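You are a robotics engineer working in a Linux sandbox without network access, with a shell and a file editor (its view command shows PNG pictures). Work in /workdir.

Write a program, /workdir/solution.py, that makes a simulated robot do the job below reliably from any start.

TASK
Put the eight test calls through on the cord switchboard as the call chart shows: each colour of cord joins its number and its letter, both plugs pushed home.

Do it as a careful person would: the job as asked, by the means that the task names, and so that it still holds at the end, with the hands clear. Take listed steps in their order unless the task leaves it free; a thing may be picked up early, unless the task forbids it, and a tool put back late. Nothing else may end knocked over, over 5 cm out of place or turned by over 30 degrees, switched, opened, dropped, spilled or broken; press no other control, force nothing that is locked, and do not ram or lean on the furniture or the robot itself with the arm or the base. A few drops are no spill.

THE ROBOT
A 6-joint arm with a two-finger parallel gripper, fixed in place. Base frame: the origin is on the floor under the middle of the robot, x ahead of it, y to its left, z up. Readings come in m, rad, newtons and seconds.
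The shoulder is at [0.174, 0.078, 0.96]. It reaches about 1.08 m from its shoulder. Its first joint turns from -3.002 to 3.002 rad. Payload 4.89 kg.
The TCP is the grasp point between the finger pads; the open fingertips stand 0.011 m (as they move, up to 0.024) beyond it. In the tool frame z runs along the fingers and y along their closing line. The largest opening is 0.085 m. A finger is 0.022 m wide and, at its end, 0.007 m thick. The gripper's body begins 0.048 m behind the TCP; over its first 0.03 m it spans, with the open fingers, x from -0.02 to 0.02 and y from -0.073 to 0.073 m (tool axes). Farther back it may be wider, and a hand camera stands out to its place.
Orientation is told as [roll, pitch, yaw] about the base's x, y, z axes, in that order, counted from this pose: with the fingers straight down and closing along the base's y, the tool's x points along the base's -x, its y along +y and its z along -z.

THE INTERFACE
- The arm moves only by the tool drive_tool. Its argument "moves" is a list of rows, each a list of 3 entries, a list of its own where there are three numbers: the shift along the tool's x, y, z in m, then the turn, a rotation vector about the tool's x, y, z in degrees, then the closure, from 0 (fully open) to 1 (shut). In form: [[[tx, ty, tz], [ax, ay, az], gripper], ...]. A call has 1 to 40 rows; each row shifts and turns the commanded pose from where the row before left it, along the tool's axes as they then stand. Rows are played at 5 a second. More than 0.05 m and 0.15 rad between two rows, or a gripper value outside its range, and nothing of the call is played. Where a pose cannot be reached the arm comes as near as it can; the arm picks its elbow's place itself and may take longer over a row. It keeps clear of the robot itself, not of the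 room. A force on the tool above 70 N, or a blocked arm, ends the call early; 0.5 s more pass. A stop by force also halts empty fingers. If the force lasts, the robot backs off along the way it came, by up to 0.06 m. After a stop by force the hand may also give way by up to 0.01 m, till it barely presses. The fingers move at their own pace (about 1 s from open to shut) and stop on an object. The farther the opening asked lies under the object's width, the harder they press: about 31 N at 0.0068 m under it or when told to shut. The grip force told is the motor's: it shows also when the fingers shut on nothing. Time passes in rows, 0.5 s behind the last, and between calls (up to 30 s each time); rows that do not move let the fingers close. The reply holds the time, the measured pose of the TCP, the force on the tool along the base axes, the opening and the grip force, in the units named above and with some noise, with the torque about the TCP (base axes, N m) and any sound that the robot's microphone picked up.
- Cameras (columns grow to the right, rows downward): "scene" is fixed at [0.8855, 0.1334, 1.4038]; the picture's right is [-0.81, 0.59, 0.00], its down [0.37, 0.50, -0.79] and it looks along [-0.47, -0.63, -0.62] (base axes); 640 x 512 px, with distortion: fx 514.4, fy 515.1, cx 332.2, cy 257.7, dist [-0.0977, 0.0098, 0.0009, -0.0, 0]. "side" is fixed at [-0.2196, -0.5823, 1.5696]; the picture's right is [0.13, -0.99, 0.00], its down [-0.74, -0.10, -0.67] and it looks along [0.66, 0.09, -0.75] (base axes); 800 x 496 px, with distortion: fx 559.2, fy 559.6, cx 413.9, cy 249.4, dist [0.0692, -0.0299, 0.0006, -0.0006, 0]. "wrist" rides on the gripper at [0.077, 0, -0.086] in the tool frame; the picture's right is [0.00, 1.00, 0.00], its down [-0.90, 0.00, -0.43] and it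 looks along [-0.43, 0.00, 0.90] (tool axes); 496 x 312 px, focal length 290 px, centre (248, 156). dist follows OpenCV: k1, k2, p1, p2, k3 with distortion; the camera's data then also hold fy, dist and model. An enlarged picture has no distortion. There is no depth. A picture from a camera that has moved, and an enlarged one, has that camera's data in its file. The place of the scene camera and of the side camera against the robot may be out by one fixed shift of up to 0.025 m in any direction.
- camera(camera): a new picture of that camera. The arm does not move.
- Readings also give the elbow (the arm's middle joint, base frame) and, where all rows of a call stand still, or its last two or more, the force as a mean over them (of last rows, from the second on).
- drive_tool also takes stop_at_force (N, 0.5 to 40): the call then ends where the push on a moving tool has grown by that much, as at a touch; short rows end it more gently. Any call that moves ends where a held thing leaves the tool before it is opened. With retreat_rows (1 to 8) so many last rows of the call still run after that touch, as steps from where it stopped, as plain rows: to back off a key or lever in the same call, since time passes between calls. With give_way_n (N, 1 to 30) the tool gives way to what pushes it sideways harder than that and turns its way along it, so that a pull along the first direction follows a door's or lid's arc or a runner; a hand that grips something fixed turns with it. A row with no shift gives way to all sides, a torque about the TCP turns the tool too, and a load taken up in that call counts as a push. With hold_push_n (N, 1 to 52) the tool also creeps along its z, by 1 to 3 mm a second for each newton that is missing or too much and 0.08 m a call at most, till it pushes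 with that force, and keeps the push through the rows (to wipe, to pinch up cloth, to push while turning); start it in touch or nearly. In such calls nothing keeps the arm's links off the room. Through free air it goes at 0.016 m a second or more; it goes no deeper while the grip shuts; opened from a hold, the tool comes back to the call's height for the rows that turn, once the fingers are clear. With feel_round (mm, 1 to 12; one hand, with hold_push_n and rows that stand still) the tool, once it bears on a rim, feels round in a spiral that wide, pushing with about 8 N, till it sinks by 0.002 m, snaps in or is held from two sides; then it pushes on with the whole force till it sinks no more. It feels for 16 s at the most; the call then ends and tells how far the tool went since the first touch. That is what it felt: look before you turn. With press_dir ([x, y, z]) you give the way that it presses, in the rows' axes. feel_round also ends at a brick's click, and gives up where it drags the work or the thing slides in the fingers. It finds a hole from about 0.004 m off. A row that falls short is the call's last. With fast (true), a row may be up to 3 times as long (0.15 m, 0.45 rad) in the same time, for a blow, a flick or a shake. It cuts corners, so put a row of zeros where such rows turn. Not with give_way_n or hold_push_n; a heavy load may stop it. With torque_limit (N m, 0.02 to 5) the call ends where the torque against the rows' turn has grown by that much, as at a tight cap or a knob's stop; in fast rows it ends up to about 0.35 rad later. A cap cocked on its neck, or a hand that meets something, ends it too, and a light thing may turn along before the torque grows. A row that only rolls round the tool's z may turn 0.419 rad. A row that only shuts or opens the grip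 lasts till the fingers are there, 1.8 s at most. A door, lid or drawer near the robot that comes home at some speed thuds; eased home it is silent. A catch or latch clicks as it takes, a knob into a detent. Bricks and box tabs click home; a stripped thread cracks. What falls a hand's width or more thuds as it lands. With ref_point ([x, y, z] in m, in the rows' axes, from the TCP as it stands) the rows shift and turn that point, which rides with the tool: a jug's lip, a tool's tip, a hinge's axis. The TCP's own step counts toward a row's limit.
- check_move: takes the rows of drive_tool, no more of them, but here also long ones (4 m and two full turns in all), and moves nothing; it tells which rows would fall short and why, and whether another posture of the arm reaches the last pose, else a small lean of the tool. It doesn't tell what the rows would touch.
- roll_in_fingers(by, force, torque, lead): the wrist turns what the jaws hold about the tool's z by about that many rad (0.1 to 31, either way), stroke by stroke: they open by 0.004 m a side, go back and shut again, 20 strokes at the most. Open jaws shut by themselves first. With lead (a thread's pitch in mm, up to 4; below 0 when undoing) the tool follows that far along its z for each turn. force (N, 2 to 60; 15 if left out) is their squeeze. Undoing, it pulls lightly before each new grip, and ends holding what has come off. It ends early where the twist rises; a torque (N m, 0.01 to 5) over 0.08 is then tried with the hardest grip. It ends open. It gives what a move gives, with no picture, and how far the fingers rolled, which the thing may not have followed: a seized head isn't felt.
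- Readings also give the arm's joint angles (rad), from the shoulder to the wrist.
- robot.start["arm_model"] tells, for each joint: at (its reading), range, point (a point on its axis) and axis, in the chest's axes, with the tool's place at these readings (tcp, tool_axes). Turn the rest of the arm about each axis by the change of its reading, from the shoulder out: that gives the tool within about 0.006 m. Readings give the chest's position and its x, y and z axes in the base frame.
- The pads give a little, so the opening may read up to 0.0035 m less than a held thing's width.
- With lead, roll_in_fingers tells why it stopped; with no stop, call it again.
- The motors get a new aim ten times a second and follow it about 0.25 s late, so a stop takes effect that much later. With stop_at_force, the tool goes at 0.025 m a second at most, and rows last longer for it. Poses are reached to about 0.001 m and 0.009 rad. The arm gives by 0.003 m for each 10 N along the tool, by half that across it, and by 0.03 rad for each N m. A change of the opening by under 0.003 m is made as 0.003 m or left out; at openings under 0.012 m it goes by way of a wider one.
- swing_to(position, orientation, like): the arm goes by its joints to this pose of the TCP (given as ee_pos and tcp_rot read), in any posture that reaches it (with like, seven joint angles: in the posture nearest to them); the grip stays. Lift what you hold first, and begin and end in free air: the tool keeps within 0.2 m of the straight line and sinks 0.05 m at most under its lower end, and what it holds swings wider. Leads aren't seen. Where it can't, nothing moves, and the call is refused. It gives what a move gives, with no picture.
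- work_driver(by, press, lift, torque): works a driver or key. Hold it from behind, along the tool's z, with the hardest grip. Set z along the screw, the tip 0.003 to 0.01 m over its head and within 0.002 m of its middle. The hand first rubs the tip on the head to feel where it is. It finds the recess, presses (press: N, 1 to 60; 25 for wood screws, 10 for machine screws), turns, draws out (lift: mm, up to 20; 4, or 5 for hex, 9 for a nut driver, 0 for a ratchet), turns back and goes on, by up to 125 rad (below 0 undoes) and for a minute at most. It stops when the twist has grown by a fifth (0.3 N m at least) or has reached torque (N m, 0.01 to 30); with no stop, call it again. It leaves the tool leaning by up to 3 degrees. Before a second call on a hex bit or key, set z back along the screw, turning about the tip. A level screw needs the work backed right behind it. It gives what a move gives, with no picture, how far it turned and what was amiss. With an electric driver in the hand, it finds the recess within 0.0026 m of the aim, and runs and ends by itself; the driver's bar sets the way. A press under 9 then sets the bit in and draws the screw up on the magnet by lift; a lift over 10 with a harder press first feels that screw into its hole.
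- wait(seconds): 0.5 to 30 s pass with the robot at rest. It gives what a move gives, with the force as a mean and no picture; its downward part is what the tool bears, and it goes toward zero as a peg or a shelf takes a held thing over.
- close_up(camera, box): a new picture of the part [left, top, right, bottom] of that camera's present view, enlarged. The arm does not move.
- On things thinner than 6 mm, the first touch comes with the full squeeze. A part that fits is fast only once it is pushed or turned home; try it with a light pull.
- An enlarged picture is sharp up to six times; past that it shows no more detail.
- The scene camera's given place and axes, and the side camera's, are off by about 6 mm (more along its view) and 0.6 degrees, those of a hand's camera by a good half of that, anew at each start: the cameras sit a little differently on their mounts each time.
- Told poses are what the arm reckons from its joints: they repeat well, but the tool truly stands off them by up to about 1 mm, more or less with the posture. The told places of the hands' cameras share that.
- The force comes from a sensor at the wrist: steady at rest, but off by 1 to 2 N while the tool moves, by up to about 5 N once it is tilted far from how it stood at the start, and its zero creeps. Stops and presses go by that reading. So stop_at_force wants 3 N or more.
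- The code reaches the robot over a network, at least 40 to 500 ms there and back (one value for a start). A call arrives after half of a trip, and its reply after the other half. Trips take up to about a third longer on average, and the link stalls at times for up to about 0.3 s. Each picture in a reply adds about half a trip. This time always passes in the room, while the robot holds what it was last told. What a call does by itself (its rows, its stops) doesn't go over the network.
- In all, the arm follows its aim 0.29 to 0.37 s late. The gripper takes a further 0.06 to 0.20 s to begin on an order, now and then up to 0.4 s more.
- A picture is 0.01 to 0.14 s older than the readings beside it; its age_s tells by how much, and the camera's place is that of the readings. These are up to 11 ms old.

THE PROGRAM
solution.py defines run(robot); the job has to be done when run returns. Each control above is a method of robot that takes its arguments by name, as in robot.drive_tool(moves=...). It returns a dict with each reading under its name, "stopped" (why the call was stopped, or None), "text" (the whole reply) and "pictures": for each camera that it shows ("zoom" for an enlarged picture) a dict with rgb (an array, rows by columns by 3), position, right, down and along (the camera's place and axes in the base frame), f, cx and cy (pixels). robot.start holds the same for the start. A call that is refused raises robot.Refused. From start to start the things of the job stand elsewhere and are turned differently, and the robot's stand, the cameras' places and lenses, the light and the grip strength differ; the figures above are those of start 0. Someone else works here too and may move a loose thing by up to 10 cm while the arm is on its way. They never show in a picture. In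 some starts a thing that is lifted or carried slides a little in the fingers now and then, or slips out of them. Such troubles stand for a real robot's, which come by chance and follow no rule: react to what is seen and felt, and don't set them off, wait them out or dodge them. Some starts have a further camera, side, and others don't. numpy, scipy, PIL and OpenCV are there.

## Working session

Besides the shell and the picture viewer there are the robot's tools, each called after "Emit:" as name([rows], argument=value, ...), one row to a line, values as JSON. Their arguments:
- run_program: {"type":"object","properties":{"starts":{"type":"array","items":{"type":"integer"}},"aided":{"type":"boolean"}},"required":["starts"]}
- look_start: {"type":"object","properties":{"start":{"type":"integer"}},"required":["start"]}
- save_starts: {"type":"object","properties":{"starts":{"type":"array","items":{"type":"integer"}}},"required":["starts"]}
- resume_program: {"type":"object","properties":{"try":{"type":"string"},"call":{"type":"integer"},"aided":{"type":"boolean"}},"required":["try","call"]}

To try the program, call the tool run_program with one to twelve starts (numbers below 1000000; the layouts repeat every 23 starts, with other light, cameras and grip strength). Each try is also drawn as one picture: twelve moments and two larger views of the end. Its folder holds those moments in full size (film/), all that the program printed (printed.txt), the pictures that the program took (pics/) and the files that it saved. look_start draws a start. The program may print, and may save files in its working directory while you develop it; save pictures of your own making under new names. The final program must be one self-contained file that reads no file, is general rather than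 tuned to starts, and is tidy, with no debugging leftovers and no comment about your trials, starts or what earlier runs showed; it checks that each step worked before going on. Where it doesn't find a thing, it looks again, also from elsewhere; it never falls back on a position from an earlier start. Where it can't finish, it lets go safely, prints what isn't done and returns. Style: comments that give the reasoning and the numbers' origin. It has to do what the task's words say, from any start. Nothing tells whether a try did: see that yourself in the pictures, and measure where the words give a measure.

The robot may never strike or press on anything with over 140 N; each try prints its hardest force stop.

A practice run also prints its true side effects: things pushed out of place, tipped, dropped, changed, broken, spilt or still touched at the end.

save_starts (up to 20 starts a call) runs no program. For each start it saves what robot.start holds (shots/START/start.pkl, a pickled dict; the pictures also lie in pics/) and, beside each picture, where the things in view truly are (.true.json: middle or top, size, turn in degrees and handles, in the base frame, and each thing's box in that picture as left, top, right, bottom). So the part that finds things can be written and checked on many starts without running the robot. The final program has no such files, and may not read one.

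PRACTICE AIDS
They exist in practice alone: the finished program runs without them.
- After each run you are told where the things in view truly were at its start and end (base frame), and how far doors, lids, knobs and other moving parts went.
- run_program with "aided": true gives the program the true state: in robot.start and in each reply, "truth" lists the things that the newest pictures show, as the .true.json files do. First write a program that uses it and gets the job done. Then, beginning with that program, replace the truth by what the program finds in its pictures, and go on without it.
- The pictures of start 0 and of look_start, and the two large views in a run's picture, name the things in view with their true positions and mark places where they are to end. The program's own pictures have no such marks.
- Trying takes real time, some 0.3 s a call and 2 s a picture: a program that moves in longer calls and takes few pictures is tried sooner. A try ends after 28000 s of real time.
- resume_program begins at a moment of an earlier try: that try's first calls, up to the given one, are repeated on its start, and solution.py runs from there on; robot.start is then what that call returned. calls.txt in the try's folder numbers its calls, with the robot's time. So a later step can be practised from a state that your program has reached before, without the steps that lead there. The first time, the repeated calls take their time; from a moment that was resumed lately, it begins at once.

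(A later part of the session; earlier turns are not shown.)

```bash
cd /workdir/dev; cat src/a_head.py src/b_board.py src/c_arm.py
```

```text
"""Put the test calls through on a cord switchboard.

The wrist camera measures the board by its brass rings and reads the call chart by
comparing its characters with the board's own labels. The cords are then taken one by
one, those that lie on top first. A lying plug is gripped by the rear of its barrel, with
the fingers leaning back over its cord, so that a turn of the hand stands it upright. While
the first plug goes to its jack, the second dangles and is laid on a free part of the
table, from where it is taken next. Every step begins with a new look, so a step that
failed is simply planned again. At the end each jack is inspected.

Lengths are in m, angles in rad, forces in N. The sizes of board, chart, plugs and hand
were measured in enlarged pictures; where things stand is found anew each time.
"""

from collections import Counter
from contextlib import suppress
from functools import lru_cache
from itertools import chain, product

import cv2
import numpy as np
from scipy.optimize import least_squares, linear_sum_assignment
from scipy.spatial.transform import Rotation

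UP = np.array([0.0, 0.0, 1.0])
TOOL_AT_ZERO = np.diag([-1.0, 1.0, -1.0])   # the tool's axes at roll = pitch = yaw = 0


class Setback(Exception):
    """A step did not work; the job looks again and goes on from what it then sees."""


# ---------------------------------------------------------------- geometry and pictures

def unit(v):
    return v / np.linalg.norm(v, axis=-1, keepdims=True)


def level(yaw):
    """The level unit vector with this heading."""
    return np.array([np.cos(yaw), np.sin(yaw), 0.0])


def heading(v):
    return float(np.arctan2(v[1], v[0]))


def wrap(angle):
    return (angle + np.pi) % (2 * np.pi) - np.pi


def turn(rotvec):
    return Rotation.from_rotvec(rotvec).as_matrix()


def around(centre, half):
    """Four points on the level of centre, at this distance from it."""
    return centre + half * np.array([[1, 0, 0], [-1, 0, 0], [0, 1, 0], [0, -1, 0]])


def hand_axes(yaw, tilt):
    """Tool axes with a level closing line: x heads for yaw, z tips that way by tilt."""
    ahead = level(yaw)
    z = ahead * np.sin(tilt) - UP * np.cos(tilt)
    x = ahead * np.cos(tilt) + UP * np.sin(tilt)
    return np.column_stack([x, np.cross(z, x), z])


class View:
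    """A picture with its camera."""

    def __init__(self, picture):
        self.rgb = np.asarray(picture["rgb"], np.float32)
        self.position = np.array(picture["position"], float)
        axes = np.column_stack([picture[k] for k in ("right", "down", "along")])
        self.axes = Rotation.from_matrix(axes).as_matrix()
        self.told = (self.position, self.axes)
        self.focal = np.array([picture["f"], picture.get("fy", picture["f"])], float)
        self.centre = np.array([picture["cx"], picture["cy"]], float) - 0.5
        self.dist = picture.get("dist")
        self.size = np.array(self.rgb.shape[1::-1])

    def remount(self, error):
        """Correct the told pose by a shift and a turn in the camera's own axes."""
        position, axes = self.told
        self.position = position + axes @ error[:3]
        self.axes = axes @ turn(error[3:])
        return self

    def pixels(self, points):
        seen = (points - self.position) @ self.axes
        depth = np.maximum(seen[..., 2], 1e-3)
        x, y = seen[..., 0] / depth, seen[..., 1] / depth
        if self.dist is not None:
            k1, k2, p1, p2, k3 = self.dist
            r2 = np.minimum(x * x + y * y, 1.5)   # the polynomial folds back far outside the picture
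            gain = 1 + r2 * (k1 + r2 * (k2 + r2 * k3))
            x, y = (x * gain + 2 * p1 * x * y + p2 * (r2 + 2 * x * x),
                    y * gain + p1 * (r2 + 2 * y * y) + 2 * p2 * x * y)
        return np.stack([x, y], -1) * self.focal + self.centre

    def rays(self, pixels):
        flat = (np.asarray(pixels, float).reshape(-1, 2) - self.centre) / self.focal
        if self.dist is not None:
            flat = cv2.undistortPoints(flat[:, None], np.eye(3), np.array(self.dist, float))[:, 0]
        return unit(np.column_stack([flat, np.ones(len(flat))]) @ self.axes.T)

    def on_level(self, pixels, height):
        rays = self.rays(pixels)
        return self.position + rays * ((height - self.position[2]) / rays[:, 2:])

    def inside(self, pixels, margin=0):
        return np.all((pixels >= margin) & (pixels <= self.size - 1 - margin), axis=-1)

    def sample(self, pixels, image=None):
        """Colours (or values of image) at a two-dimensional array of pixel places."""
        image = self.rgb if image is None else image
        pixels = np.clip(pixels, -5000, 5000).astype(np.float32)
        return cv2.remap(image, pixels[..., 0], pixels[..., 1], cv2.INTER_LINEAR,
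                         borderMode=cv2.BORDER_REPLICATE)


def plane_grid(centre, right, down, half, step):
    """Points of a plane, as an array of rows and columns."""
    across = np.arange(-half[0], half[0] + step / 2, step)
    along = np.arange(-half[1], half[1] + step / 2, step)
    return centre + across[None, :, None] * right + along[:, None, None] * down



def best_steps(merit, size, rounds, tries):
    """Cross-entropy search for the best vector of a given size, from a standard normal spread."""
    random = np.random.default_rng(0)
    mean, root = np.zeros(size), np.eye(size)
    for progress in np.linspace(0, 1, rounds):
        steps = mean + random.normal(size=(tries, size)) @ root.T
        elite = steps[np.argsort(-merit(steps, progress))[:tries // 7]]
        root = np.linalg.cholesky(0.75 * (elite - mean).T @ (elite - mean) / len(elite) + 0.25 * root @ root.T)
        mean = elite.mean(0)
    return mean


# ---------------------------------------------------------------- the switchboard

JACKS = "12345678ABCDEFGH"
PITCH, ROW_GAP, RING_R = 0.040, 0.070, 0.0086   # two rows of eight jacks, each in a brass ring
BOARD_HALF, BOARD_HEIGHT = np.array([0.171, 0.073]), 0.060
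LABEL_SHIFT = 0.021                             # from a jack outward to its label

class Board:
    """The switchboard: x runs from jack 8 to jack 1, y from the numbers to the letters."""

    def __init__(self, x, y, top, yaw):
        self.pose = np.array([x, y, top, yaw], float)
        self.centre, self.top, self.yaw = self.pose[:3], top, yaw
        self.table = top - BOARD_HEIGHT
        self.axes = turn(UP * yaw)
        index = np.arange(16)
        flat = np.column_stack([(3.5 - index % 8) * PITCH, (index // 8 - 0.5) * ROW_GAP, 0 * index])
        self.jacks = self.centre + flat @ self.axes.T

    def jack(self, name):
        return self.jacks[JACKS.index(name)]

    def local(self, points):
        return (points - self.centre) @ self.axes


def brassiness(rgb):
    """How yellow a pixel is, whatever its brightness."""
    return (0.5 * (rgb[..., 0] + rgb[..., 1]) - rgb[..., 2]) / (rgb.mean(-1) + 25)


def find_board(view, top, centre, half):
    step = 0.002
    grid = plane_grid(np.append(centre[:2], top), level(0), level(np.pi / 2), (half, half), step)
    pixels = view.pixels(grid)
    rgb = view.sample(pixels)
    yellow = brassiness(rgb)
    yellow = cv2.GaussianBlur(yellow, (0, 0), 2.5) - cv2.GaussianBlur(yellow, (0, 0), 6)
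    peak = (yellow == cv2.dilate(yellow, np.ones((9, 9)))) & (yellow > 0.03) & view.inside(pixels, 3)
    spots = grid[peak][np.argsort(-yellow[peak])[:150]]
    best = (0, None)
    gaps = np.linalg.norm(spots[:, None] - spots, axis=-1)
    for a, b in zip(*np.nonzero(abs(gaps - 3 * PITCH) < 0.008)):
        yaw = heading(spots[b] - spots[a])
        if (spots[a] @ level(yaw + np.pi / 2)) > 0:
            continue
        model = Board(0, 0, 0, yaw).jacks
        scale = gaps[a, b] / (3 * PITCH)
        for anchor in (3, 4, 5, 6, 7, 11, 12, 13, 14, 15):
            placed = spots[a] + (model - model[anchor]) * scale
            miss = np.linalg.norm(placed[:, None] - spots, axis=-1).min(1)
            score = np.clip(1.5 - miss / 0.004, 0, 1).sum()
            if score > best[0]:
                best = (score, Board(*placed.mean(0), yaw))
    return best


def ring_centre(view, guess, search):
    """The pixel of a jack's middle, from the outer edge of its brass ring, or None."""
    step = 0.00025
    if not view.inside(view.pixels(guess), 2):
        return None
    half = RING_R + 0.003 + search
    grid = plane_grid(guess, level(0), level(np.pi / 2), (half, half), 2 * step)
    radius = np.hypot(*np.mgrid[-21:22, -21:22]) * 2 * step
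    ring = ((radius > 0.55 * RING_R) & (radius < RING_R)).astype(np.float32)
    match = cv2.matchTemplate(brassiness(view.sample(view.pixels(grid))), ring, cv2.TM_CCOEFF_NORMED)
    _, quality, _, (col, row) = cv2.minMaxLoc(match)
    if quality < 0.5:
        return None
    centre = grid[row + 21, col + 21]
    angles = np.linspace(0, 2 * np.pi, 48, endpoint=False)
    spokes = np.column_stack([np.cos(angles), np.sin(angles), 0 * angles])
    radii = RING_R + np.arange(-8, 9) * step
    for _ in range(2):
        pixels = view.pixels(centre + spokes[:, None] * radii[:, None])
        light = view.sample(pixels)[..., :2].mean(-1)
        fall = np.maximum(light[:, :-1] - light[:, 1:], 0) ** 2
        edge = fall @ (radii[:-1] + step / 2) / (fall.sum(1) + 1e-9)
        good = view.inside(pixels).all(1) & (light[:, :6].max(1) > 1.25 * light[:, -6:].min(1) + 5)
        design = np.column_stack([spokes[:, :2], np.ones(len(spokes))])
        for limit in (0.0008, 0.0004, 0.0003):
            if good.sum() < 32:
                return None
            fit = np.linalg.lstsq(design[good], edge[good], rcond=None)[0]
            good &= abs(design @ fit - edge) < limit
        centre = centre + np.append(fit[:2], 0)
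    return view.pixels(centre) if abs(fit[2] - RING_R) < 0.001 else None


def see_rings(view, board, search):
    found = [(k, ring_centre(view, jack, search)) for k, jack in enumerate(board.jacks)]
    found = [(k, pixel) for k, pixel in found if pixel is not None]
    return view, np.array([k for k, _ in found], int), np.array([p for _, p in found]).reshape(-1, 2)


def fit_board(sightings, board):
    """The board's pose and the wrist camera's mounting error that explain the rings best."""
    spread = np.array([0.004] * 3 + [0.006] * 3)   # how far off a hand camera is said to sit

    def misses(guess):
        jacks = Board(*guess[:4]).jacks
        parts = [guess[4:] / spread * 0.3]
        for view, index, pixels in sightings:
            view.remount(guess[4:])
            metres = np.linalg.norm(jacks[index] - view.position, axis=1) / view.focal[0]
            parts.append(((view.pixels(jacks[index]) - pixels) * metres[:, None]).ravel() / 0.0003)
        return np.concatenate(parts)

    fit = least_squares(misses, np.append(board.pose, np.zeros(6)), loss="soft_l1", x_scale=0.001)
    error = 0.0003 * np.sqrt(np.mean(misses(fit.x)[6:] ** 2))
    return Board(*fit.x[:4]), fit.x[4:], error



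def label_strips(view, board):
    """The brightness along the two strips of labels, in standard deviations from its mean."""
    strips = np.vstack([plane_grid(board.centre + side * (ROW_GAP / 2 + LABEL_SHIFT) * board.axes[:, 1],
                                   board.axes[:, 0], board.axes[:, 1], (BOARD_HALF[0], 0.011), 0.001) for side in (-1, 1)])
    light = view.sample(view.pixels(strips), cv2.GaussianBlur(view.rgb.mean(-1), (0, 0), 1))
    return (light - light.mean()) / (light.std() + 1e-6)


def follow_board(view, board, strips):
    """The board where its label strips now lie, and how well they match there (up to 1).

    The strips serve because the rings are hidden once plugs stand in them."""
    def placed(change):
        return Board(*(board.pose + np.insert(change, 2, 0)))

    def refined(change):
        fit = least_squares(lambda x: (label_strips(view, placed(x - 1)) - strips).ravel(), np.add(change, 1),
                            loss="soft_l1", f_scale=0.2, diff_step=3e-4, x_scale=[0.001, 0.001, 0.006], max_nfev=15)
        return np.mean(label_strips(view, placed(fit.x - 1)) * strips), fit.x - 1

    match, change = refined(np.zeros(3))
    if match < 0.75:
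        # Search 0.12 m all round, as someone may have moved it by 0.1 m.
        guesses, rows = [], len(strips) // 2
        gap = round((ROW_GAP + 2 * LABEL_SHIFT) / 0.001)
        for angle in np.radians(np.arange(-30, 31, 1.5)):
            axes = placed([0, 0, angle]).axes
            grid = plane_grid(board.centre, axes[:, 0], axes[:, 1], np.array([BOARD_HALF[0], 0.067]) + 0.12, 0.001)
            light = view.sample(view.pixels(grid)).mean(-1)
            both = (cv2.matchTemplate(light[:-gap], strips[:rows], cv2.TM_CCOEFF_NORMED)
                    + cv2.matchTemplate(light[gap:], strips[rows:], cv2.TM_CCOEFF_NORMED))
            _, score, _, place = cv2.minMaxLoc(both)
            guesses.append((score, [*(axes[:2, :2] @ (0.001 * np.array(place) - 0.12)), angle]))
        match, change = max((match, change), refined(max(guesses)[1]), key=lambda fit: fit[0])
    return placed(change), match

class Kinematics:
    """Closed-form joint angles of the six-joint arm, elbow up and wrist as at the start."""

    def __init__(self, start):
        model = start["arm_model"]
        used = [k for k, axis in enumerate(model["axis"]) if np.any(axis)]
        chest = np.array(start["chest position"])
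        point = np.array(model["point"])[used] + chest
        self.range = np.array(model["range"])[used]
        self.foot = point[0]
        side = np.array(model["axis"])[used[1]]
        tcp, tool_z = np.array(model["tcp"]) + chest, np.array(model["tool_axes"][2])
        self.hand = (tcp - point[4]) @ tool_z
        wrist = tcp - self.hand * tool_z
        self.offset = (wrist - self.foot) @ side
        flat = point - np.outer((point - self.foot) @ side, side)
        self.upper, self.fore = np.linalg.norm(np.diff(flat[1:4], axis=0), axis=1)
        self.knuckle = np.linalg.norm(wrist - point[4])

    def solve(self, position, axes):
        """Joint angles, and the places of elbow, forearm's end, first and second wrist joint."""
        wrist = position - self.hand * axes[:, 2]
        span = np.hypot(*(wrist - self.foot)[:2])
        if span < 2 * self.offset:
            return None
        swing = heading(wrist - self.foot) - np.arcsin(self.offset / span)
        out, side = level(swing), level(swing + np.pi / 2)
        link = unit(np.cross(side, axes[:, 2]))
        first = wrist + self.knuckle * link
        reach, rise = (first - self.foot) @ out, (first - self.foot)[2]
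        bend = (reach ** 2 + rise ** 2 - self.upper ** 2 - self.fore ** 2) / (2 * self.upper * self.fore)
        if abs(bend) > 1:
            return None
        elbow = np.arccos(bend)
        lift = np.arctan2(reach, rise) - np.arctan2(self.fore * np.sin(elbow), self.upper + self.fore * bend)
        nod = wrap(lift + elbow + np.arctan2(-link[2], -link @ out) - np.pi / 2) + np.pi / 2
        roll = np.arctan2(np.cross(link, axes[:, 0]) @ axes[:, 2], link @ axes[:, 0])
        angles = np.array([swing, lift, elbow, nod, np.arccos(side @ axes[:, 2]), roll])
        knee = self.foot + self.upper * (out * np.sin(lift) + UP * np.cos(lift))
        return angles, np.array([knee, first - self.offset * side, first, wrist])

    def joints(self, pose):
        """The places of the joints at a pose, or None where the arm cannot take it with something to spare."""
        solution = self.solve(pose.position, pose.axes)
        if solution is None:
            return None
        angles, joints = solution
        swing, _, elbow, _, wrist, _ = angles
        knee, end = (joints[:2] - self.foot) @ level(swing)
        height = joints[1, 2] - self.foot[2]
        # The robot's own camera mast stands to its right rear. It stops the swing at -1.97 rad, and earlier
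        # where the forearm's end, the elbow or a high wrist passes it (curves fitted to what check_move allows).
        mast = -1.95 + max(0, 0.13 - 11 * (end - 0.25) ** 2, 0.10 - 8 * (knee - 0.165) ** 2, 8.5 * (height - 0.47) * (end < 0.47))
        pedestal = height > -0.085 and np.hypot(pose.position[0] - 0.06, pose.position[1]) > 0.3
        in_range = np.all((angles > self.range[:, 0] + 0.08) & (angles < self.range[:, 1] - 0.08))
        return joints if swing > mast and pedestal and in_range and 0.3 < elbow < 2.7 and 0.25 < wrist < 2.5 else None


class Pose:
    """A place of the TCP with a level closing line (see hand_axes)."""

    def __init__(self, position, yaw, tilt):
        self.position, self.yaw, self.tilt = np.array(position, float), float(yaw), float(tilt)
        self.axes = hand_axes(yaw, tilt)

    def shifted(self, shift):
        return Pose(self.position + shift, self.yaw, self.tilt)

    def towards(self, other, step, step_angle):
        """Poses on the straight way to other, other included."""
        angle = np.hypot(other.yaw - self.yaw, other.tilt - self.tilt)
        count = int(max(np.linalg.norm(other.position - self.position) / step, angle / step_angle)) + 1
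        return [Pose(self.position + part * (other.position - self.position),
                     self.yaw + part * (other.yaw - self.yaw), self.tilt + part * (other.tilt - self.tilt))
                for part in np.arange(1, count + 1) / count]


FULL_OPENING = 0.085
SIGHT_LEAN = np.radians(18)


class Arm:
    """The robot's controls, in poses of the base frame."""

    def __init__(self, robot):
        self.robot = robot
        self.kinematics = Kinematics(robot.start)
        self.mount = np.zeros(6)
        self.opening = FULL_OPENING
        self.clicks = 0
        self.take(robot.start)
        self.aim = (self.position, self.axes)
        position, axes = View(robot.start["pictures"]["wrist"]).told
        self.camera = (self.axes.T @ (position - self.position), self.axes.T @ axes)

    def take(self, reading):
        self.reading = reading
        self.position = np.array(reading["ee_pos"], float)
        self.axes = Rotation.from_euler("xyz", reading["tcp_rot"]).as_matrix() @ TOOL_AT_ZERO
        self.force = np.array(reading["wrist_force"], float)
        self.width = reading["width"]
        self.clicks += "snap" in str(reading.get("heard"))
        return reading

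    def pose_at(self, position, yaw, tilt):
        """A pose whose yaw is counted from the heading at which the last joint is in mid range."""
        middle = heading(np.asarray(position) - self.kinematics.foot) + np.pi - 0.2
        return Pose(position, middle + wrap(yaw - middle), tilt)

    @property
    def pose(self):
        position, axes = self.aim
        yaw = heading(np.cross(UP, axes[:, 1]))
        return self.pose_at(position, yaw, np.arctan2(axes[:, 2] @ level(yaw), -axes[2, 2]))

    def drive(self, targets, **options):
        """Play one row for each (position, axes); tell whether all of them ran."""
        for begin in range(0, len(targets), 40):
            position, axes = self.aim
            rows = []
            for next_position, next_axes in targets[begin:begin + 40]:
                rotvec = Rotation.from_matrix(axes.T @ next_axes).as_rotvec(degrees=True)
                rows.append([(axes.T @ (next_position - position)).tolist(), rotvec.tolist(),
                             float(1 - self.opening / FULL_OPENING)])
                position, axes = next_position, next_axes
            self.take(self.robot.drive_tool(moves=rows, **options))
            if self.reading["stopped"] or "out of reach" in self.reading["text"]:
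                self.aim = (self.position, self.axes)
                return False
            self.aim = (position, axes)
        return True

    def move(self, *poses, step=0.04, **options):
        way = [self.pose]
        for pose in poses:
            way += way[-1].towards(pose, step, 0.13)
        return self.drive([(pose.position, pose.axes) for pose in way[1:]], **options)

    def settle(self, pose):
        """Come to rest on pose. A stop by force leaves the commanded pose unknown by a little; this clears that."""
        self.move(pose, step=0.02)
        self.rest()
        self.aim = (self.position, self.axes)
        self.drive([(pose.position, pose.axes)] * 2)

    def grip(self, opening):
        self.opening = opening
        self.drive([self.aim])
        return self.width

    def rest(self, seconds=0.5):
        self.take(self.robot.wait(seconds=seconds))

    def look(self, camera="wrist"):
        view = View(self.robot.camera(camera=camera)["pictures"][camera])
        return view.remount(self.mount) if camera == "wrist" else view

    def zoom(self, points, camera="wrist"):
        """An enlarged picture that shows these points, as far as the camera sees them."""
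        whole = View(self.robot.start["pictures"][camera])
        if camera == "wrist":
            whole.told = (self.position + self.axes @ self.camera[0], self.axes @ self.camera[1])
            whole.remount(self.mount)
        pixels = whole.pixels(np.reshape(points, (-1, 3)))
        half = whole.size / 2 * np.clip(np.max(np.ptp(pixels, axis=0) / whole.size), 1 / 6, 1)
        middle = np.clip((pixels.min(0) + pixels.max(0)) / 2, half, whole.size - half)
        box = [int(round(edge)) for edge in (*(middle - half), *(middle + half))]
        view = View(self.robot.close_up(camera=camera, box=box)["pictures"]["zoom"])
        return view.remount(self.mount) if camera == "wrist" else view

    def looking_at(self, point, distance, yaw, tilt):
        """The pose from which the wrist camera sees point, a little above its middle and clear of the fingers."""
        sight = hand_axes(yaw, tilt - SIGHT_LEAN)[:, 2]
        return self.pose_at(point - distance * sight - hand_axes(yaw, tilt) @ self.camera[0], yaw, tilt)
```

```bash
cd /workdir/dev; cat src/d_plug.py src/e_chart.py
```

```text
PIN_LENGTH, PIN_R = 0.030, 0.0032
BARREL_END, BARREL_R = 0.064, 0.00725
PLUG_LENGTH = 0.074
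BARREL_MIDDLE = (PIN_LENGTH + BARREL_END) / 2
HUES = {"red": 3, "orange": 23, "yellow": 47, "green": 130, "blue": 222, "purple": 273}


def plug_probes():
    """Spots just inside and outside a plug's outline: way back from the tip, way off the axis,
    how far an end face bulges there when seen aslant, and their weights for brass and for barrel."""
    rows = []
    for inward in (-2.4, -1.4, -0.5, 0.5, 1.4, 2.4):
        sign = np.sign(inward)
        rows += [(inward, off, 0, sign, 0) for off in (-0.8, 0.8)]
        for side in (-1, 1):
            rows += [(back, side * (3.1 - inward), 0, sign, 0) for back in (3, 12, 17, 21, 25)]
            rows += [(back, side * (7.2 - inward), 0, 0, sign) for back in (34, 43, 52, 60)]
            rows += [(30 + inward, side * 5.3, -4.9, 0, sign), (64 - inward, side * 5.7, 4.4, 0, sign)]
    rows = np.array(rows) * [1e-3, 1e-3, 1e-3, 1, 1]
    rows[:, 3:] /= (rows[:, 3:] > 0).sum(0)
    return rows.T


PROBES = plug_probes()


def tones(view):
    """Brightness, redness and yellowness as logarithms. Shade changes only the first, so it counts little."""
    if not hasattr(view, "tones"):
        mix = np.array([[0.07, 0.07, 0.07], [1, -1, 0], [0.5, 0.5, -1]], np.float32)
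        view.tones = np.log(cv2.GaussianBlur(view.rgb, (0, 0), 0.7) + 15) @ mix.T
    return view.tones


def brass(tone):
    """1 for the hue of a pin, 0 for grey, red, orange or green."""
    red, green_over_blue = tone[..., 1], tone[..., 2] - tone[..., 1] / 2
    return np.clip(green_over_blue / 0.3 - 0.4, 0, 1) * np.clip(2 - abs(red - 0.1) / 0.22, 0, 1)


def likeness(tone, colour, ground):
    """1 for the given tone, 0 for that of the ground or for any other."""
    span = colour - ground
    share = (tone - ground) @ span / (span @ span + 0.005)
    stray = np.linalg.norm(tone - ground - share[..., None] * span, axis=-1) / (np.linalg.norm(span) + 0.1)
    return np.clip(1.5 * np.minimum(share, 1) - 0.25 - stray, 0, 1)


def colour_name(rgb, ground):
    """The cord colour nearest to rgb, on a ground of the given colour."""
    hue, saturation, _ = cv2.cvtColor(np.float32([[rgb]]) / 255, cv2.COLOR_RGB2HSV)[0, 0]
    if saturation < 0.33 or max(rgb) < 45:
        return "white" if np.mean(rgb) > 0.8 * np.mean(ground) else "black"
    return min(HUES, key=lambda name: abs(wrap(np.radians(hue - HUES[name]))))


def pin_direction(yaw, dip):
    return np.stack([np.cos(yaw) * np.cos(dip), np.sin(yaw) * np.cos(dip), -np.sin(dip)], -1)


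class Plug:
    """The middle of a plug's barrel, and the heading and dip of the way its pin points."""

    def __init__(self, pose, colour=None):
        self.pose, self.colour = np.array(pose, float), colour
        self.quality = self.score = 0.4
        self.tones = None
        self.middle, (self.yaw, self.dip) = self.pose[:3], self.pose[3:]
        self.axis = pin_direction(self.yaw, self.dip)
        self.tip = self.middle + BARREL_MIDDLE * self.axis

    def at(self, back):
        return self.tip - np.multiply.outer(back, self.axis)

    def patch(self, view, first, last, offsets, image=None):
        """What a picture shows on a stretch of the plug's axis, at some offsets from it."""
        across = unit(np.cross(self.axis, self.middle - view.position))
        points = self.at(np.linspace(first, last, 12)) + np.multiply.outer(offsets, across)[:, None]
        return view.sample(view.pixels(points), image)

    def shades(self, view, image=None):
        """The barrel's colour, and that of the ground beside the plug."""
        return (np.median(self.patch(view, 0.037, 0.057, np.linspace(-0.004, 0.004, 5), image), axis=(0, 1)),
                np.median(self.patch(view, 0.0, 0.07, np.array([-0.02, -0.016, -0.012, 0.012, 0.016, 0.02]), image), axis=(0, 1)))


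def plug_match(view, poses, barrel, ground):
    """For each pose, how well pin and barrel stand out from what is round them, each up to 1."""
    back, off, bulge, *weights = PROBES
    axis = pin_direction(poses[:, 3], poses[:, 4])[:, None]
    sight = unit(poses[:, None, :3] + (BARREL_MIDDLE - back[:, None]) * axis - view.position)
    across = np.cross(axis, sight)
    sine = np.maximum(np.linalg.norm(across, axis=-1), 0.3)
    back = back + bulge * abs(np.sum(axis * sight, axis=-1)) / sine
    pixels = view.pixels(poses[:, None, :3] + (BARREL_MIDDLE - back)[..., None] * axis + (off / sine)[..., None] * across)
    tone, inside = view.sample(pixels, tones(view)), view.inside(pixels)
    return np.column_stack([(brass(tone) * inside) @ weights[0], (likeness(tone, barrel, ground) * inside) @ weights[1]])


def fit_plug(views, guess, spread, rounds=10, tries=120, shades=None):
    """The pose near guess that matches the pictures best. Each column of spread is a way it may be off."""
    shades = shades or [guess.shades(views[0], tones(views[0]))] * len(views)

    def merit(steps, _):
        poses = guess.pose + steps @ spread.T
        return sum(plug_match(view, poses, *shade).mean(1) for view, shade in zip(views, shades)) - 0.004 * np.sum(steps ** 2, axis=1)

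    plug = Plug(guess.pose + spread @ best_steps(merit, spread.shape[1], rounds, tries), guess.colour)
    match = np.maximum([plug_match(view, plug.pose[None], *shade)[0] for view, shade in zip(views, shades)], 0)
    plug.quality = np.sqrt(match.prod(1)).mean()
    return plug


def on_a_level(shift, angle):
    return np.diag([shift, shift, 0, angle, 0])[:, [0, 1, 3]]


def cord_side(view, plug):
    """Above 0 where a cord of the barrel's colour leaves the tail, below where it seems to leave the tip."""
    sweep, shades = np.linspace(-0.010, 0.010, 15), plug.shades(view, tones(view))
    ahead, behind = (likeness(plug.patch(view, *stretch, sweep, tones(view)), *shades).max(0).mean()
                     for stretch in ((-0.014, -0.004), (0.098, 0.108)))
    return behind - ahead


def spot_barrels(view, centre, half):
    """(middle, heading) of even bars of a barrel's size near the level of centre, the best first."""
    step = 0.0015
    hits = []
    ground = np.median(tones(view)[::4, ::4], axis=(0, 1))
    for yaw in np.radians(np.arange(0, 180, 10)):
        grid = plane_grid(centre, level(yaw), level(yaw + np.pi / 2), (half, half), step)
        pixels = view.pixels(grid)
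        tone = view.sample(pixels, tones(view))
        barrel, flank, shoulder = (cv2.blur(tone, size) for size in ((19, 7), (19, 3), (3, 9)))
        spread = np.sqrt(np.maximum((cv2.blur(tone * tone, (19, 7)) - barrel * barrel).sum(-1), 0))

        def unlike(other, shift, axis):
            gap = barrel - np.roll(other, shift, axis)
            return np.sqrt(np.einsum("ijc,ijc->ij", gap, gap))

        sides = np.sqrt(unlike(flank, 7, 0) * unlike(flank, -7, 0))
        ends = np.sqrt(unlike(shoulder, 14, 1) * unlike(shoulder, -14, 1))
        contrast = np.minimum(np.sqrt(sides * np.minimum(1.5 * ends, sides)), 1.5 * np.linalg.norm(barrel - ground, axis=-1))
        pin = cv2.blur(brass(tone), (15, 5))
        pinned = np.clip(np.maximum(np.roll(pin, 21, 1), np.roll(pin, -21, 1)) / 0.3, 0, 1)
        score = contrast / (contrast + spread + 0.07) * np.sqrt(pinned) * view.inside(pixels)
        peak = (score == cv2.dilate(score, np.ones((7, 15)))) & (score > 0.4)
        hits += [(value, spot, yaw) for value, spot in zip(score[peak], grid[peak])]
    found = []
    for _, spot, yaw in sorted(hits, key=lambda hit: -hit[0]):
        if all(np.linalg.norm(spot - other) > 0.012 for other, _ in found):
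            found.append((spot, yaw))
    return found[:30]


def spot_plugs(view, centre, half):
    """The plugs that one picture shows, taken to lie on the level of centre; the surest first."""
    plugs = []
    for spot, yaw in spot_barrels(view, centre, half):
        for way in (yaw, yaw + np.pi):
            guess = Plug([*spot, way, 0])
            if brass(guess.patch(view, 0, 0.028, np.linspace(-0.006, 0.006, 7), tones(view))).mean() > 0.05:
                plug = fit_plug([view], guess, on_a_level(0.002, 0.07), rounds=6, tries=56)
                plug.colour, plug.tones = colour_name(*plug.shades(view)), plug.shades(view, tones(view))
                # A yellow cord looks like a pin, but it goes on where a pin would end.
                plug.score = plug.quality * min(1, 0.8 + 0.5 * cord_side(view, plug))
                # Blur eats into a dark outline on a bright ground and halves the barrel's match.
                plug.score *= np.sqrt(2) if plug.colour == "black" else 1
                plugs.append(plug)
    return distinct(plugs)


def distinct(plugs):
    """Of plugs that take up the same place, the surest."""
    kept = []
    for plug in sorted(plugs, key=lambda plug: -plug.score):
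        line = plug.at(np.linspace(0.015, BARREL_END, 8))
        if plug.score > 0.2 and all(np.linalg.norm(line - other.middle, axis=1).min() > 0.009 for other in kept):
            kept.append(plug)
    return kept


def raise_plug(plug, top_view, side_view):
    """A plug spotted from above, with the height and dip that a second picture gives it."""
    ray = unit(top_view.position - plug.middle)
    shades = [plug.shades(top_view, tones(top_view))] * 2
    heights, dips = np.meshgrid(np.arange(-0.004, 0.075, 0.002), np.radians(np.arange(-45, 61, 3)))
    # Turning about the line that keeps the plug's picture in the top view on its axis.
    lift = unit(ray - (ray @ plug.axis) * plug.axis)
    axes = np.cos(dips).reshape(-1, 1) * plug.axis - np.sin(dips).reshape(-1, 1) * lift
    poses = np.column_stack([plug.middle + heights.reshape(-1, 1) * ray, np.arctan2(axes[:, 1], axes[:, 0]), -np.arcsin(axes[:, 2])])
    merit = sum(plug_match(view, poses, *shades[0]).mean(1) for view in (top_view, side_view))
    best = Plug(poses[np.argmax(merit)], plug.colour)
    raised = fit_plug([top_view, side_view], best, np.diag([0.0015, 0.0015, 0.002, 0.03, 0.05]), shades=shades)
    raised.score, raised.tones = plug.score, plug.tones
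    return raised


def rested(plug, floor):
    """The plug with no more dip than its height leaves room for. Shadows bias the dip; the height is good to 1 mm."""
    rise = plug.middle[2] - floor - BARREL_R
    rise *= rise > 0.0012
    on_barrel = rise / (BARREL_END - BARREL_MIDDLE)
    on_tip = (rise + BARREL_R - PIN_R) / (BARREL_MIDDLE - PIN_R)
    result = Plug([*plug.middle[:2], floor + BARREL_R + rise, plug.yaw,
                   np.arcsin(np.clip(np.sin(plug.dip - 0.02), -on_barrel, min(on_barrel, on_tip)))], plug.colour)
    result.score, result.tones = plug.score, plug.tones
    return result


def uncovered(views, plugs, board):
    """The colours whose cord shows without a break from plug to plug, so that no other lies across it."""
    step, half = 0.0008, np.array([0.56, 0.28])
    grid = plane_grid(board.centre + (0.004 - BOARD_HEIGHT) * UP, board.axes[:, 0], board.axes[:, 1], half, step)
    tone, nearest = np.zeros(grid.shape, np.float32), np.ones(grid.shape[:2])
    for view in views:
        pixels = view.pixels(grid)
        off_middle = abs(2 * pixels / view.size - 1).max(-1)
        better = off_middle < nearest
        tone[better], nearest[better] = view.sample(pixels, tones(view))[better], off_middle[better]
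    colours = sorted({plug.colour for plug in plugs})
    cells = {colour: [tuple(np.int32((board.local(plug.middle)[:2] + half) / step)[::-1]) for plug in plugs if plug.colour == colour]
             for colour in colours}
    spans = np.array([np.mean([np.subtract(*plug.tones) for plug in plugs if plug.colour == colour], axis=0) for colour in colours])
    ground = cv2.resize(cv2.medianBlur(tone[::12, ::12], 5), tone.shape[1::-1])
    along = (tone - ground) @ unit(spans).T
    winner = along.argmax(-1)
    winner[(along.max(-1) < 0.35 * np.linalg.norm(spans, axis=1)[winner]) | (nearest == 1)] = -1
    free = set()
    for index, colour in enumerate(colours):
        # Gaps that shade or glare leave in a cord are bridged, but not where another cord fills them.
        own, other = np.uint8(winner == index), np.uint8((winner >= 0) & (winner != index))
        _, parts = cv2.connectedComponents(own | cv2.dilate(own, np.ones((9, 9))) & ~cv2.dilate(other, np.ones((3, 3))))
        ends = [set(parts[max(row - 8, 0):row + 9, max(column - 8, 0):column + 9].ravel()) - {0} for row, column in cells[colour]]
        if len(ends) == 2 and ends[0] & ends[1]:
            free.add(colour)
    return free


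def shows_home(view, jack, colour):
    """Whether a plug of this colour stands in the jack with its barrel down on the ring.

    Seen aslant, such a barrel leaves only the ring's outer rim in sight. Brass 1.5 mm further in shows a gap."""
    step, sight = 0.00025, unit(view.position - jack)
    heights = np.arange(-0.004, 0.014, step)
    spokes = np.array([level(heading(sight) + angle) for angle in np.linspace(-0.6, 0.6, 7)])
    pixels = view.pixels(jack + BARREL_R * spokes[:, None] + heights[:, None] * UP)
    rgb, tone, barrel = view.sample(pixels), view.sample(pixels, tones(view)), heights > 0.007
    outer = np.argmax(np.diff(np.median(rgb[:, :20, 0], axis=0))) + 1
    inner = outer + max(2, int((RING_R - BARREL_R) * np.tan(np.arcsin(sight[2])) / step))
    unlike = np.median(np.linalg.norm(tone - np.median(tone[:, barrel], axis=(0, 1)), axis=-1), axis=0)
    # The board's face is black, so a barrel has to be well above it to count as white.
    seen = colour_name(np.median(rgb[:, barrel], axis=(0, 1)), 1.5 * np.median(rgb[:, 0], axis=0) + 15)
    return view.inside(pixels).all() and seen == colour and unlike[inner + 6:inner + 9].mean() < 0.5 * unlike[outer + 1:inner].max()


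# ---------------------------------------------------------------- a plug in the fingers

GRIP = 0.058   # from the tip back to where the pads hold the barrel, about which a plug turns in them
OUTLINE, SHOULDER, BAND, REAR = range(4)


def plug_edges():
    """Short stretches of a plug's edges: their kinds, and for nine points of each the way back
    from the tip, the radius and the angle round the axis from the side that faces the camera."""
    pin, barrel = 0.00315, 0.00728
    edges = [(OUTLINE, stretch, radius, [side * np.pi / 2] * 2) for side in (-1, 1)
             for radius, ends in ((pin, (16, 22, 28)), (barrel, (31.5, 36, 42, 52, 61))) for stretch in zip(ends, ends[1:])]
    edges += [(BAND, [back] * 2, pin, arc) for back, arc in ((8.85, (-0.8, 0.8)), (14.45, (-0.8, 0)), (14.45, (0, 0.8)))]
    edges += [(kind, [back] * 2, barrel, arc) for kind, back in ((SHOULDER, 30), (REAR, 63))
              for arc in ((-1.05, -0.5), (-0.3, 0.3), (0.5, 1.05))]
    points = [[np.linspace(*stretch, 9) / 1000, np.full(9, radius), np.linspace(*arc, 9)] for _, stretch, radius, arc in edges]
    return np.array([edge[0] for edge in edges]), np.transpose(points, (1, 0, 2))


EDGE_KINDS, EDGES = plug_edges()


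def edge_points(grips, axes, camera):
    """For each pose of a plug, the points of its edges and the directions across them."""
    back, radius, angle = EDGES[..., None]
    grips, axes, outline = grips[:, None, None], axes[:, None, None], (EDGE_KINDS == OUTLINE)[:, None, None]
    across = np.cross(axes, camera - grips)
    angle = angle - outline * np.sign(angle) * radius / np.linalg.norm(across, axis=-1, keepdims=True)
    across = unit(across)
    points = grips + (GRIP - back) * axes + radius * (np.cos(angle) * np.cross(across, axes) + np.sin(angle) * across)
    return points, np.where(outline, np.sign(angle) * across, -axes)


def edge_strength(view, points, normals, offsets, gap):
    """For each pose, edge and offset from it, how strongly the picture shows an edge of that kind."""
    def colour(shift):
        spots = points[:, :, None] + (offsets + shift)[:, None, None] * normals[:, :, None]
        return view.sample(view.pixels(spots).reshape(len(spots), -1, 2)).reshape(spots.shape).mean(-2)

    rise = colour(gap) - colour(-gap)
    dark = np.minimum(colour(-2 * gap - 0.0003), colour(2 * gap + 0.0003)) - colour(0)
    # The pin's bands are dark lines, and the barrel's rear face is lit from above.
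    strength = np.select([EDGE_KINDS[:, None] == BAND, EDGE_KINDS[:, None] == REAR],
                         [dark.mean(-1), rise.mean(-1)], np.sqrt(np.mean(rise ** 2, axis=-1)))
    return np.sqrt(3) * np.maximum(strength, 0)


def see_held(view, grip, axis, closing, looseness):
    """The share of a held plug's edges that fit the picture, and the grip point and axis with which they do.

    One picture is enough: at 0.1 m the plug's known sizes give its distance to about 1 mm."""
    aside = unit(closing - (closing @ axis) * axis)
    frame = np.array([axis, aside, np.cross(axis, aside)])
    # It slides along itself and nods easily, but the pads centre it and keep it nearly straight sideways.
    spread = np.array([0.003 * looseness, 0.0005, 0.0012 * looseness, 0.03, 0.08 * looseness])

    def posed(steps):
        change = np.atleast_2d(steps) * spread
        return grip + change[:, :3] @ frame, unit(axis + change[:, 3:] @ frame[1:])

    def merit(steps, progress):
        strength = edge_strength(view, *edge_points(*posed(steps), view.position), np.zeros(1), 0.0012 - 0.0008 * progress)[..., 0]
        return strength / (strength + 25) @ np.where(EDGE_KINDS == OUTLINE, 0.6, 1) - 0.08 * np.sum(steps ** 2, axis=1)

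    def misses(steps, seen, scale):
        return np.sum((seen - view.pixels(edge_points(*posed(steps), view.position)[0][0])) * scale, axis=-1).mean(1)

    steps = best_steps(merit, 5, 8, int(300 * looseness))
    for search in (0.0008, 0.0004):
        offsets = np.linspace(-2 * search, 2 * search, 65)
        points, normals = edge_points(*posed(steps), view.position)
        strength = edge_strength(view, points, normals, offsets, 0.00022)[0]
        near = abs(offsets - offsets[np.argmax(strength * np.exp(-0.5 * (offsets / search) ** 2), axis=1), None]) < 0.00035
        peak = np.max(strength * near, axis=1)
        weight = np.maximum(strength - 0.6 * peak[:, None], 0) * near + 1e-9
        seen = view.pixels(points[0] + (weight @ offsets / weight.sum(1))[:, None, None] * normals[0])
        scale = view.pixels(points[0] + 0.001 * normals[0]) - view.pixels(points[0])
        scale *= 0.001 / np.sum(scale ** 2, axis=-1, keepdims=True)
        noise = np.hypot(0.00004, 0.0015 / (peak + 1))
        steps = least_squares(lambda x: np.append(misses(x, seen, scale) / noise, 0.7 * x), steps, loss="cauchy", f_scale=1.5).x
    fitting = (abs(misses(steps, seen, scale)) < 0.0002) & (peak > 10)
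    return fitting.mean(), *(part[0] for part in posed(steps))

CHART_WIDTH, CHART_HEIGHT, CHART_LEAN = 0.422, 0.302, np.radians(30)
CELLS = np.array([(x, 0.224 - 0.0605 * row) for x in (-0.1035, 0.1035) for row in range(4)])
BAR_RISE, BAR_HALF, BADGE_SHIFT = 0.006, np.array([0.050, 0.0062]), 0.0705


class Chart:
    """The call chart, by the middle of its lower edge and the heading of its lines."""

    def __init__(self, x, y, table, yaw):
        self.foot, self.yaw = np.array([x, y, table]), yaw
        self.right, self.back = level(yaw), level(yaw + np.pi / 2)
        self.up = UP * np.cos(CHART_LEAN) + self.back * np.sin(CHART_LEAN)

    def at(self, places):
        return self.foot + places[..., :1] * self.right + places[..., 1:] * self.up


def find_chart(view, board):
    """The place behind the board where the eight colour bars stand out most from their cells."""
    def bar_contrast(feet, yaw, along, rim):
        spots = np.array([[(x, y) for x in along] for y in (0, BAR_HALF[1] + rim, -BAR_HALF[1] - rim)])
        points = Chart(0, 0, board.table, yaw).at(CELLS[:, None, None] + [0, BAR_RISE] + spots)
        pixels = view.pixels(points.reshape(-1, 3) + feet[:, None])
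        tone = view.sample(pixels, tones(view)).reshape(len(feet), *points.shape)
        bar = tone[:, :, :1].mean(3, keepdims=True)
        contrast = np.linalg.norm(tone[:, :, 1:] - bar, axis=-1).mean(-1).min(-1)
        uneven = np.linalg.norm(tone[:, :, :1] - bar, axis=-1).mean((2, 3))
        return np.clip((contrast - 2 * uneven) / (contrast + 0.2), 0, 1).mean(1)

    def best(centre, right, half, step, yaws, along, rim):
        feet = plane_grid(centre, right * step[0] / step[1], np.cross(UP, right), half, step[1]).reshape(-1, 3)
        scores = np.array([bar_contrast(feet, yaw, along, rim) for yaw in yaws])
        turn_index, foot_index = np.unravel_index(np.argmax(scores), scores.shape)
        return scores.max(), feet[foot_index], yaws[turn_index]

    behind = (board.centre - 0.3 * board.axes[:, 1]) * [1, 1, 0]
    _, foot, yaw = best(behind, board.axes[:, 0], (0.12, 0.22), (0.015, 0.006),
                        board.yaw + np.pi + np.radians(np.arange(-39, 40, 3)), (-0.035, 0, 0.035), 0.005)
    score, foot, yaw = best(foot, level(yaw), (0.021, 0.012), (0.0015, 0.0015), yaw + np.radians(np.arange(-4, 4.1, 1)),
                            np.linspace(-0.048, 0.048, 9), 0.002)
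    return score, Chart(*foot[:2], board.table, yaw)


def glyph(view, centre, right, down, half):
    """The ink of a printed character, brought to a standard place and size."""
    light = view.sample(view.pixels(plane_grid(centre, right, down, half, half[1] / 24))).mean(-1)
    paper, dark = np.percentile(light, (75, 4))
    ink = np.clip(1.5 * (paper - light) / (paper - dark + 1) - 0.5, 0, 1).astype(np.float32)
    _, labels, stats, _ = cv2.connectedComponentsWithStats(np.uint8(ink > 0.15))
    core = labels[12:-12, labels.shape[1] // 4:-(labels.shape[1] // 4)]
    ink *= np.isin(labels, core[core > 0])
    moments = cv2.moments(ink + 1e-6)
    middle = np.array([moments["m10"], moments["m01"]]) / moments["m00"]
    scale = np.sqrt(np.array([moments["mu20"], moments["mu02"]]) / moments["m00"]) / 6
    standard = cv2.warpAffine(ink, np.column_stack([np.diag(scale), middle - 15.5 * scale]), (32, 32),
                              flags=cv2.WARP_INVERSE_MAP | cv2.INTER_LINEAR)
    standard = cv2.GaussianBlur(standard, (0, 0), 1.0).ravel()
    return unit(standard - standard.mean() + 1e-9)


def read_chart(view, chart, board, board_views):
    """{colour: (number, letter)} and the weakest match of a character with the board's labels."""
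    jacks, weakest = [], 1
    for names, side in ((JACKS[:8], -1), (JACKS[8:], 1)):
        badges = [glyph(view, chart.at(cell + [side * BADGE_SHIFT, 0]), chart.right, -chart.up, (0.0145, 0.0155))
                  for cell in CELLS]
        match = np.zeros((8, 8))
        for column, name in enumerate(names):
            place = board.jack(name) + side * LABEL_SHIFT * board.axes[:, 1]
            for seen in board_views:
                if seen.inside(seen.pixels(place), 12):
                    label = glyph(seen, place, -board.axes[:, 0], board.axes[:, 1], (0.010, 0.0075))
                    match[:, column] = np.maximum(match[:, column], np.dot(badges, label))
        cells, columns = linear_sum_assignment(-match)
        jacks.append([names[column] for column in columns])
        weakest = min(weakest, match[cells, columns].min())
    colours = []
    for cell in CELLS:
        bar, paper = (view.sample(view.pixels(plane_grid(chart.at(cell + [0, rise]), chart.right, chart.up, (0.03, 0.002), 0.002)))
                      for rise in (BAR_RISE, BAR_RISE + 0.012))
        colours.append(colour_name(np.median(bar, axis=(0, 1)), np.median(paper, axis=(0, 1))))
    return dict(zip(colours, zip(*jacks))), weakest
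```

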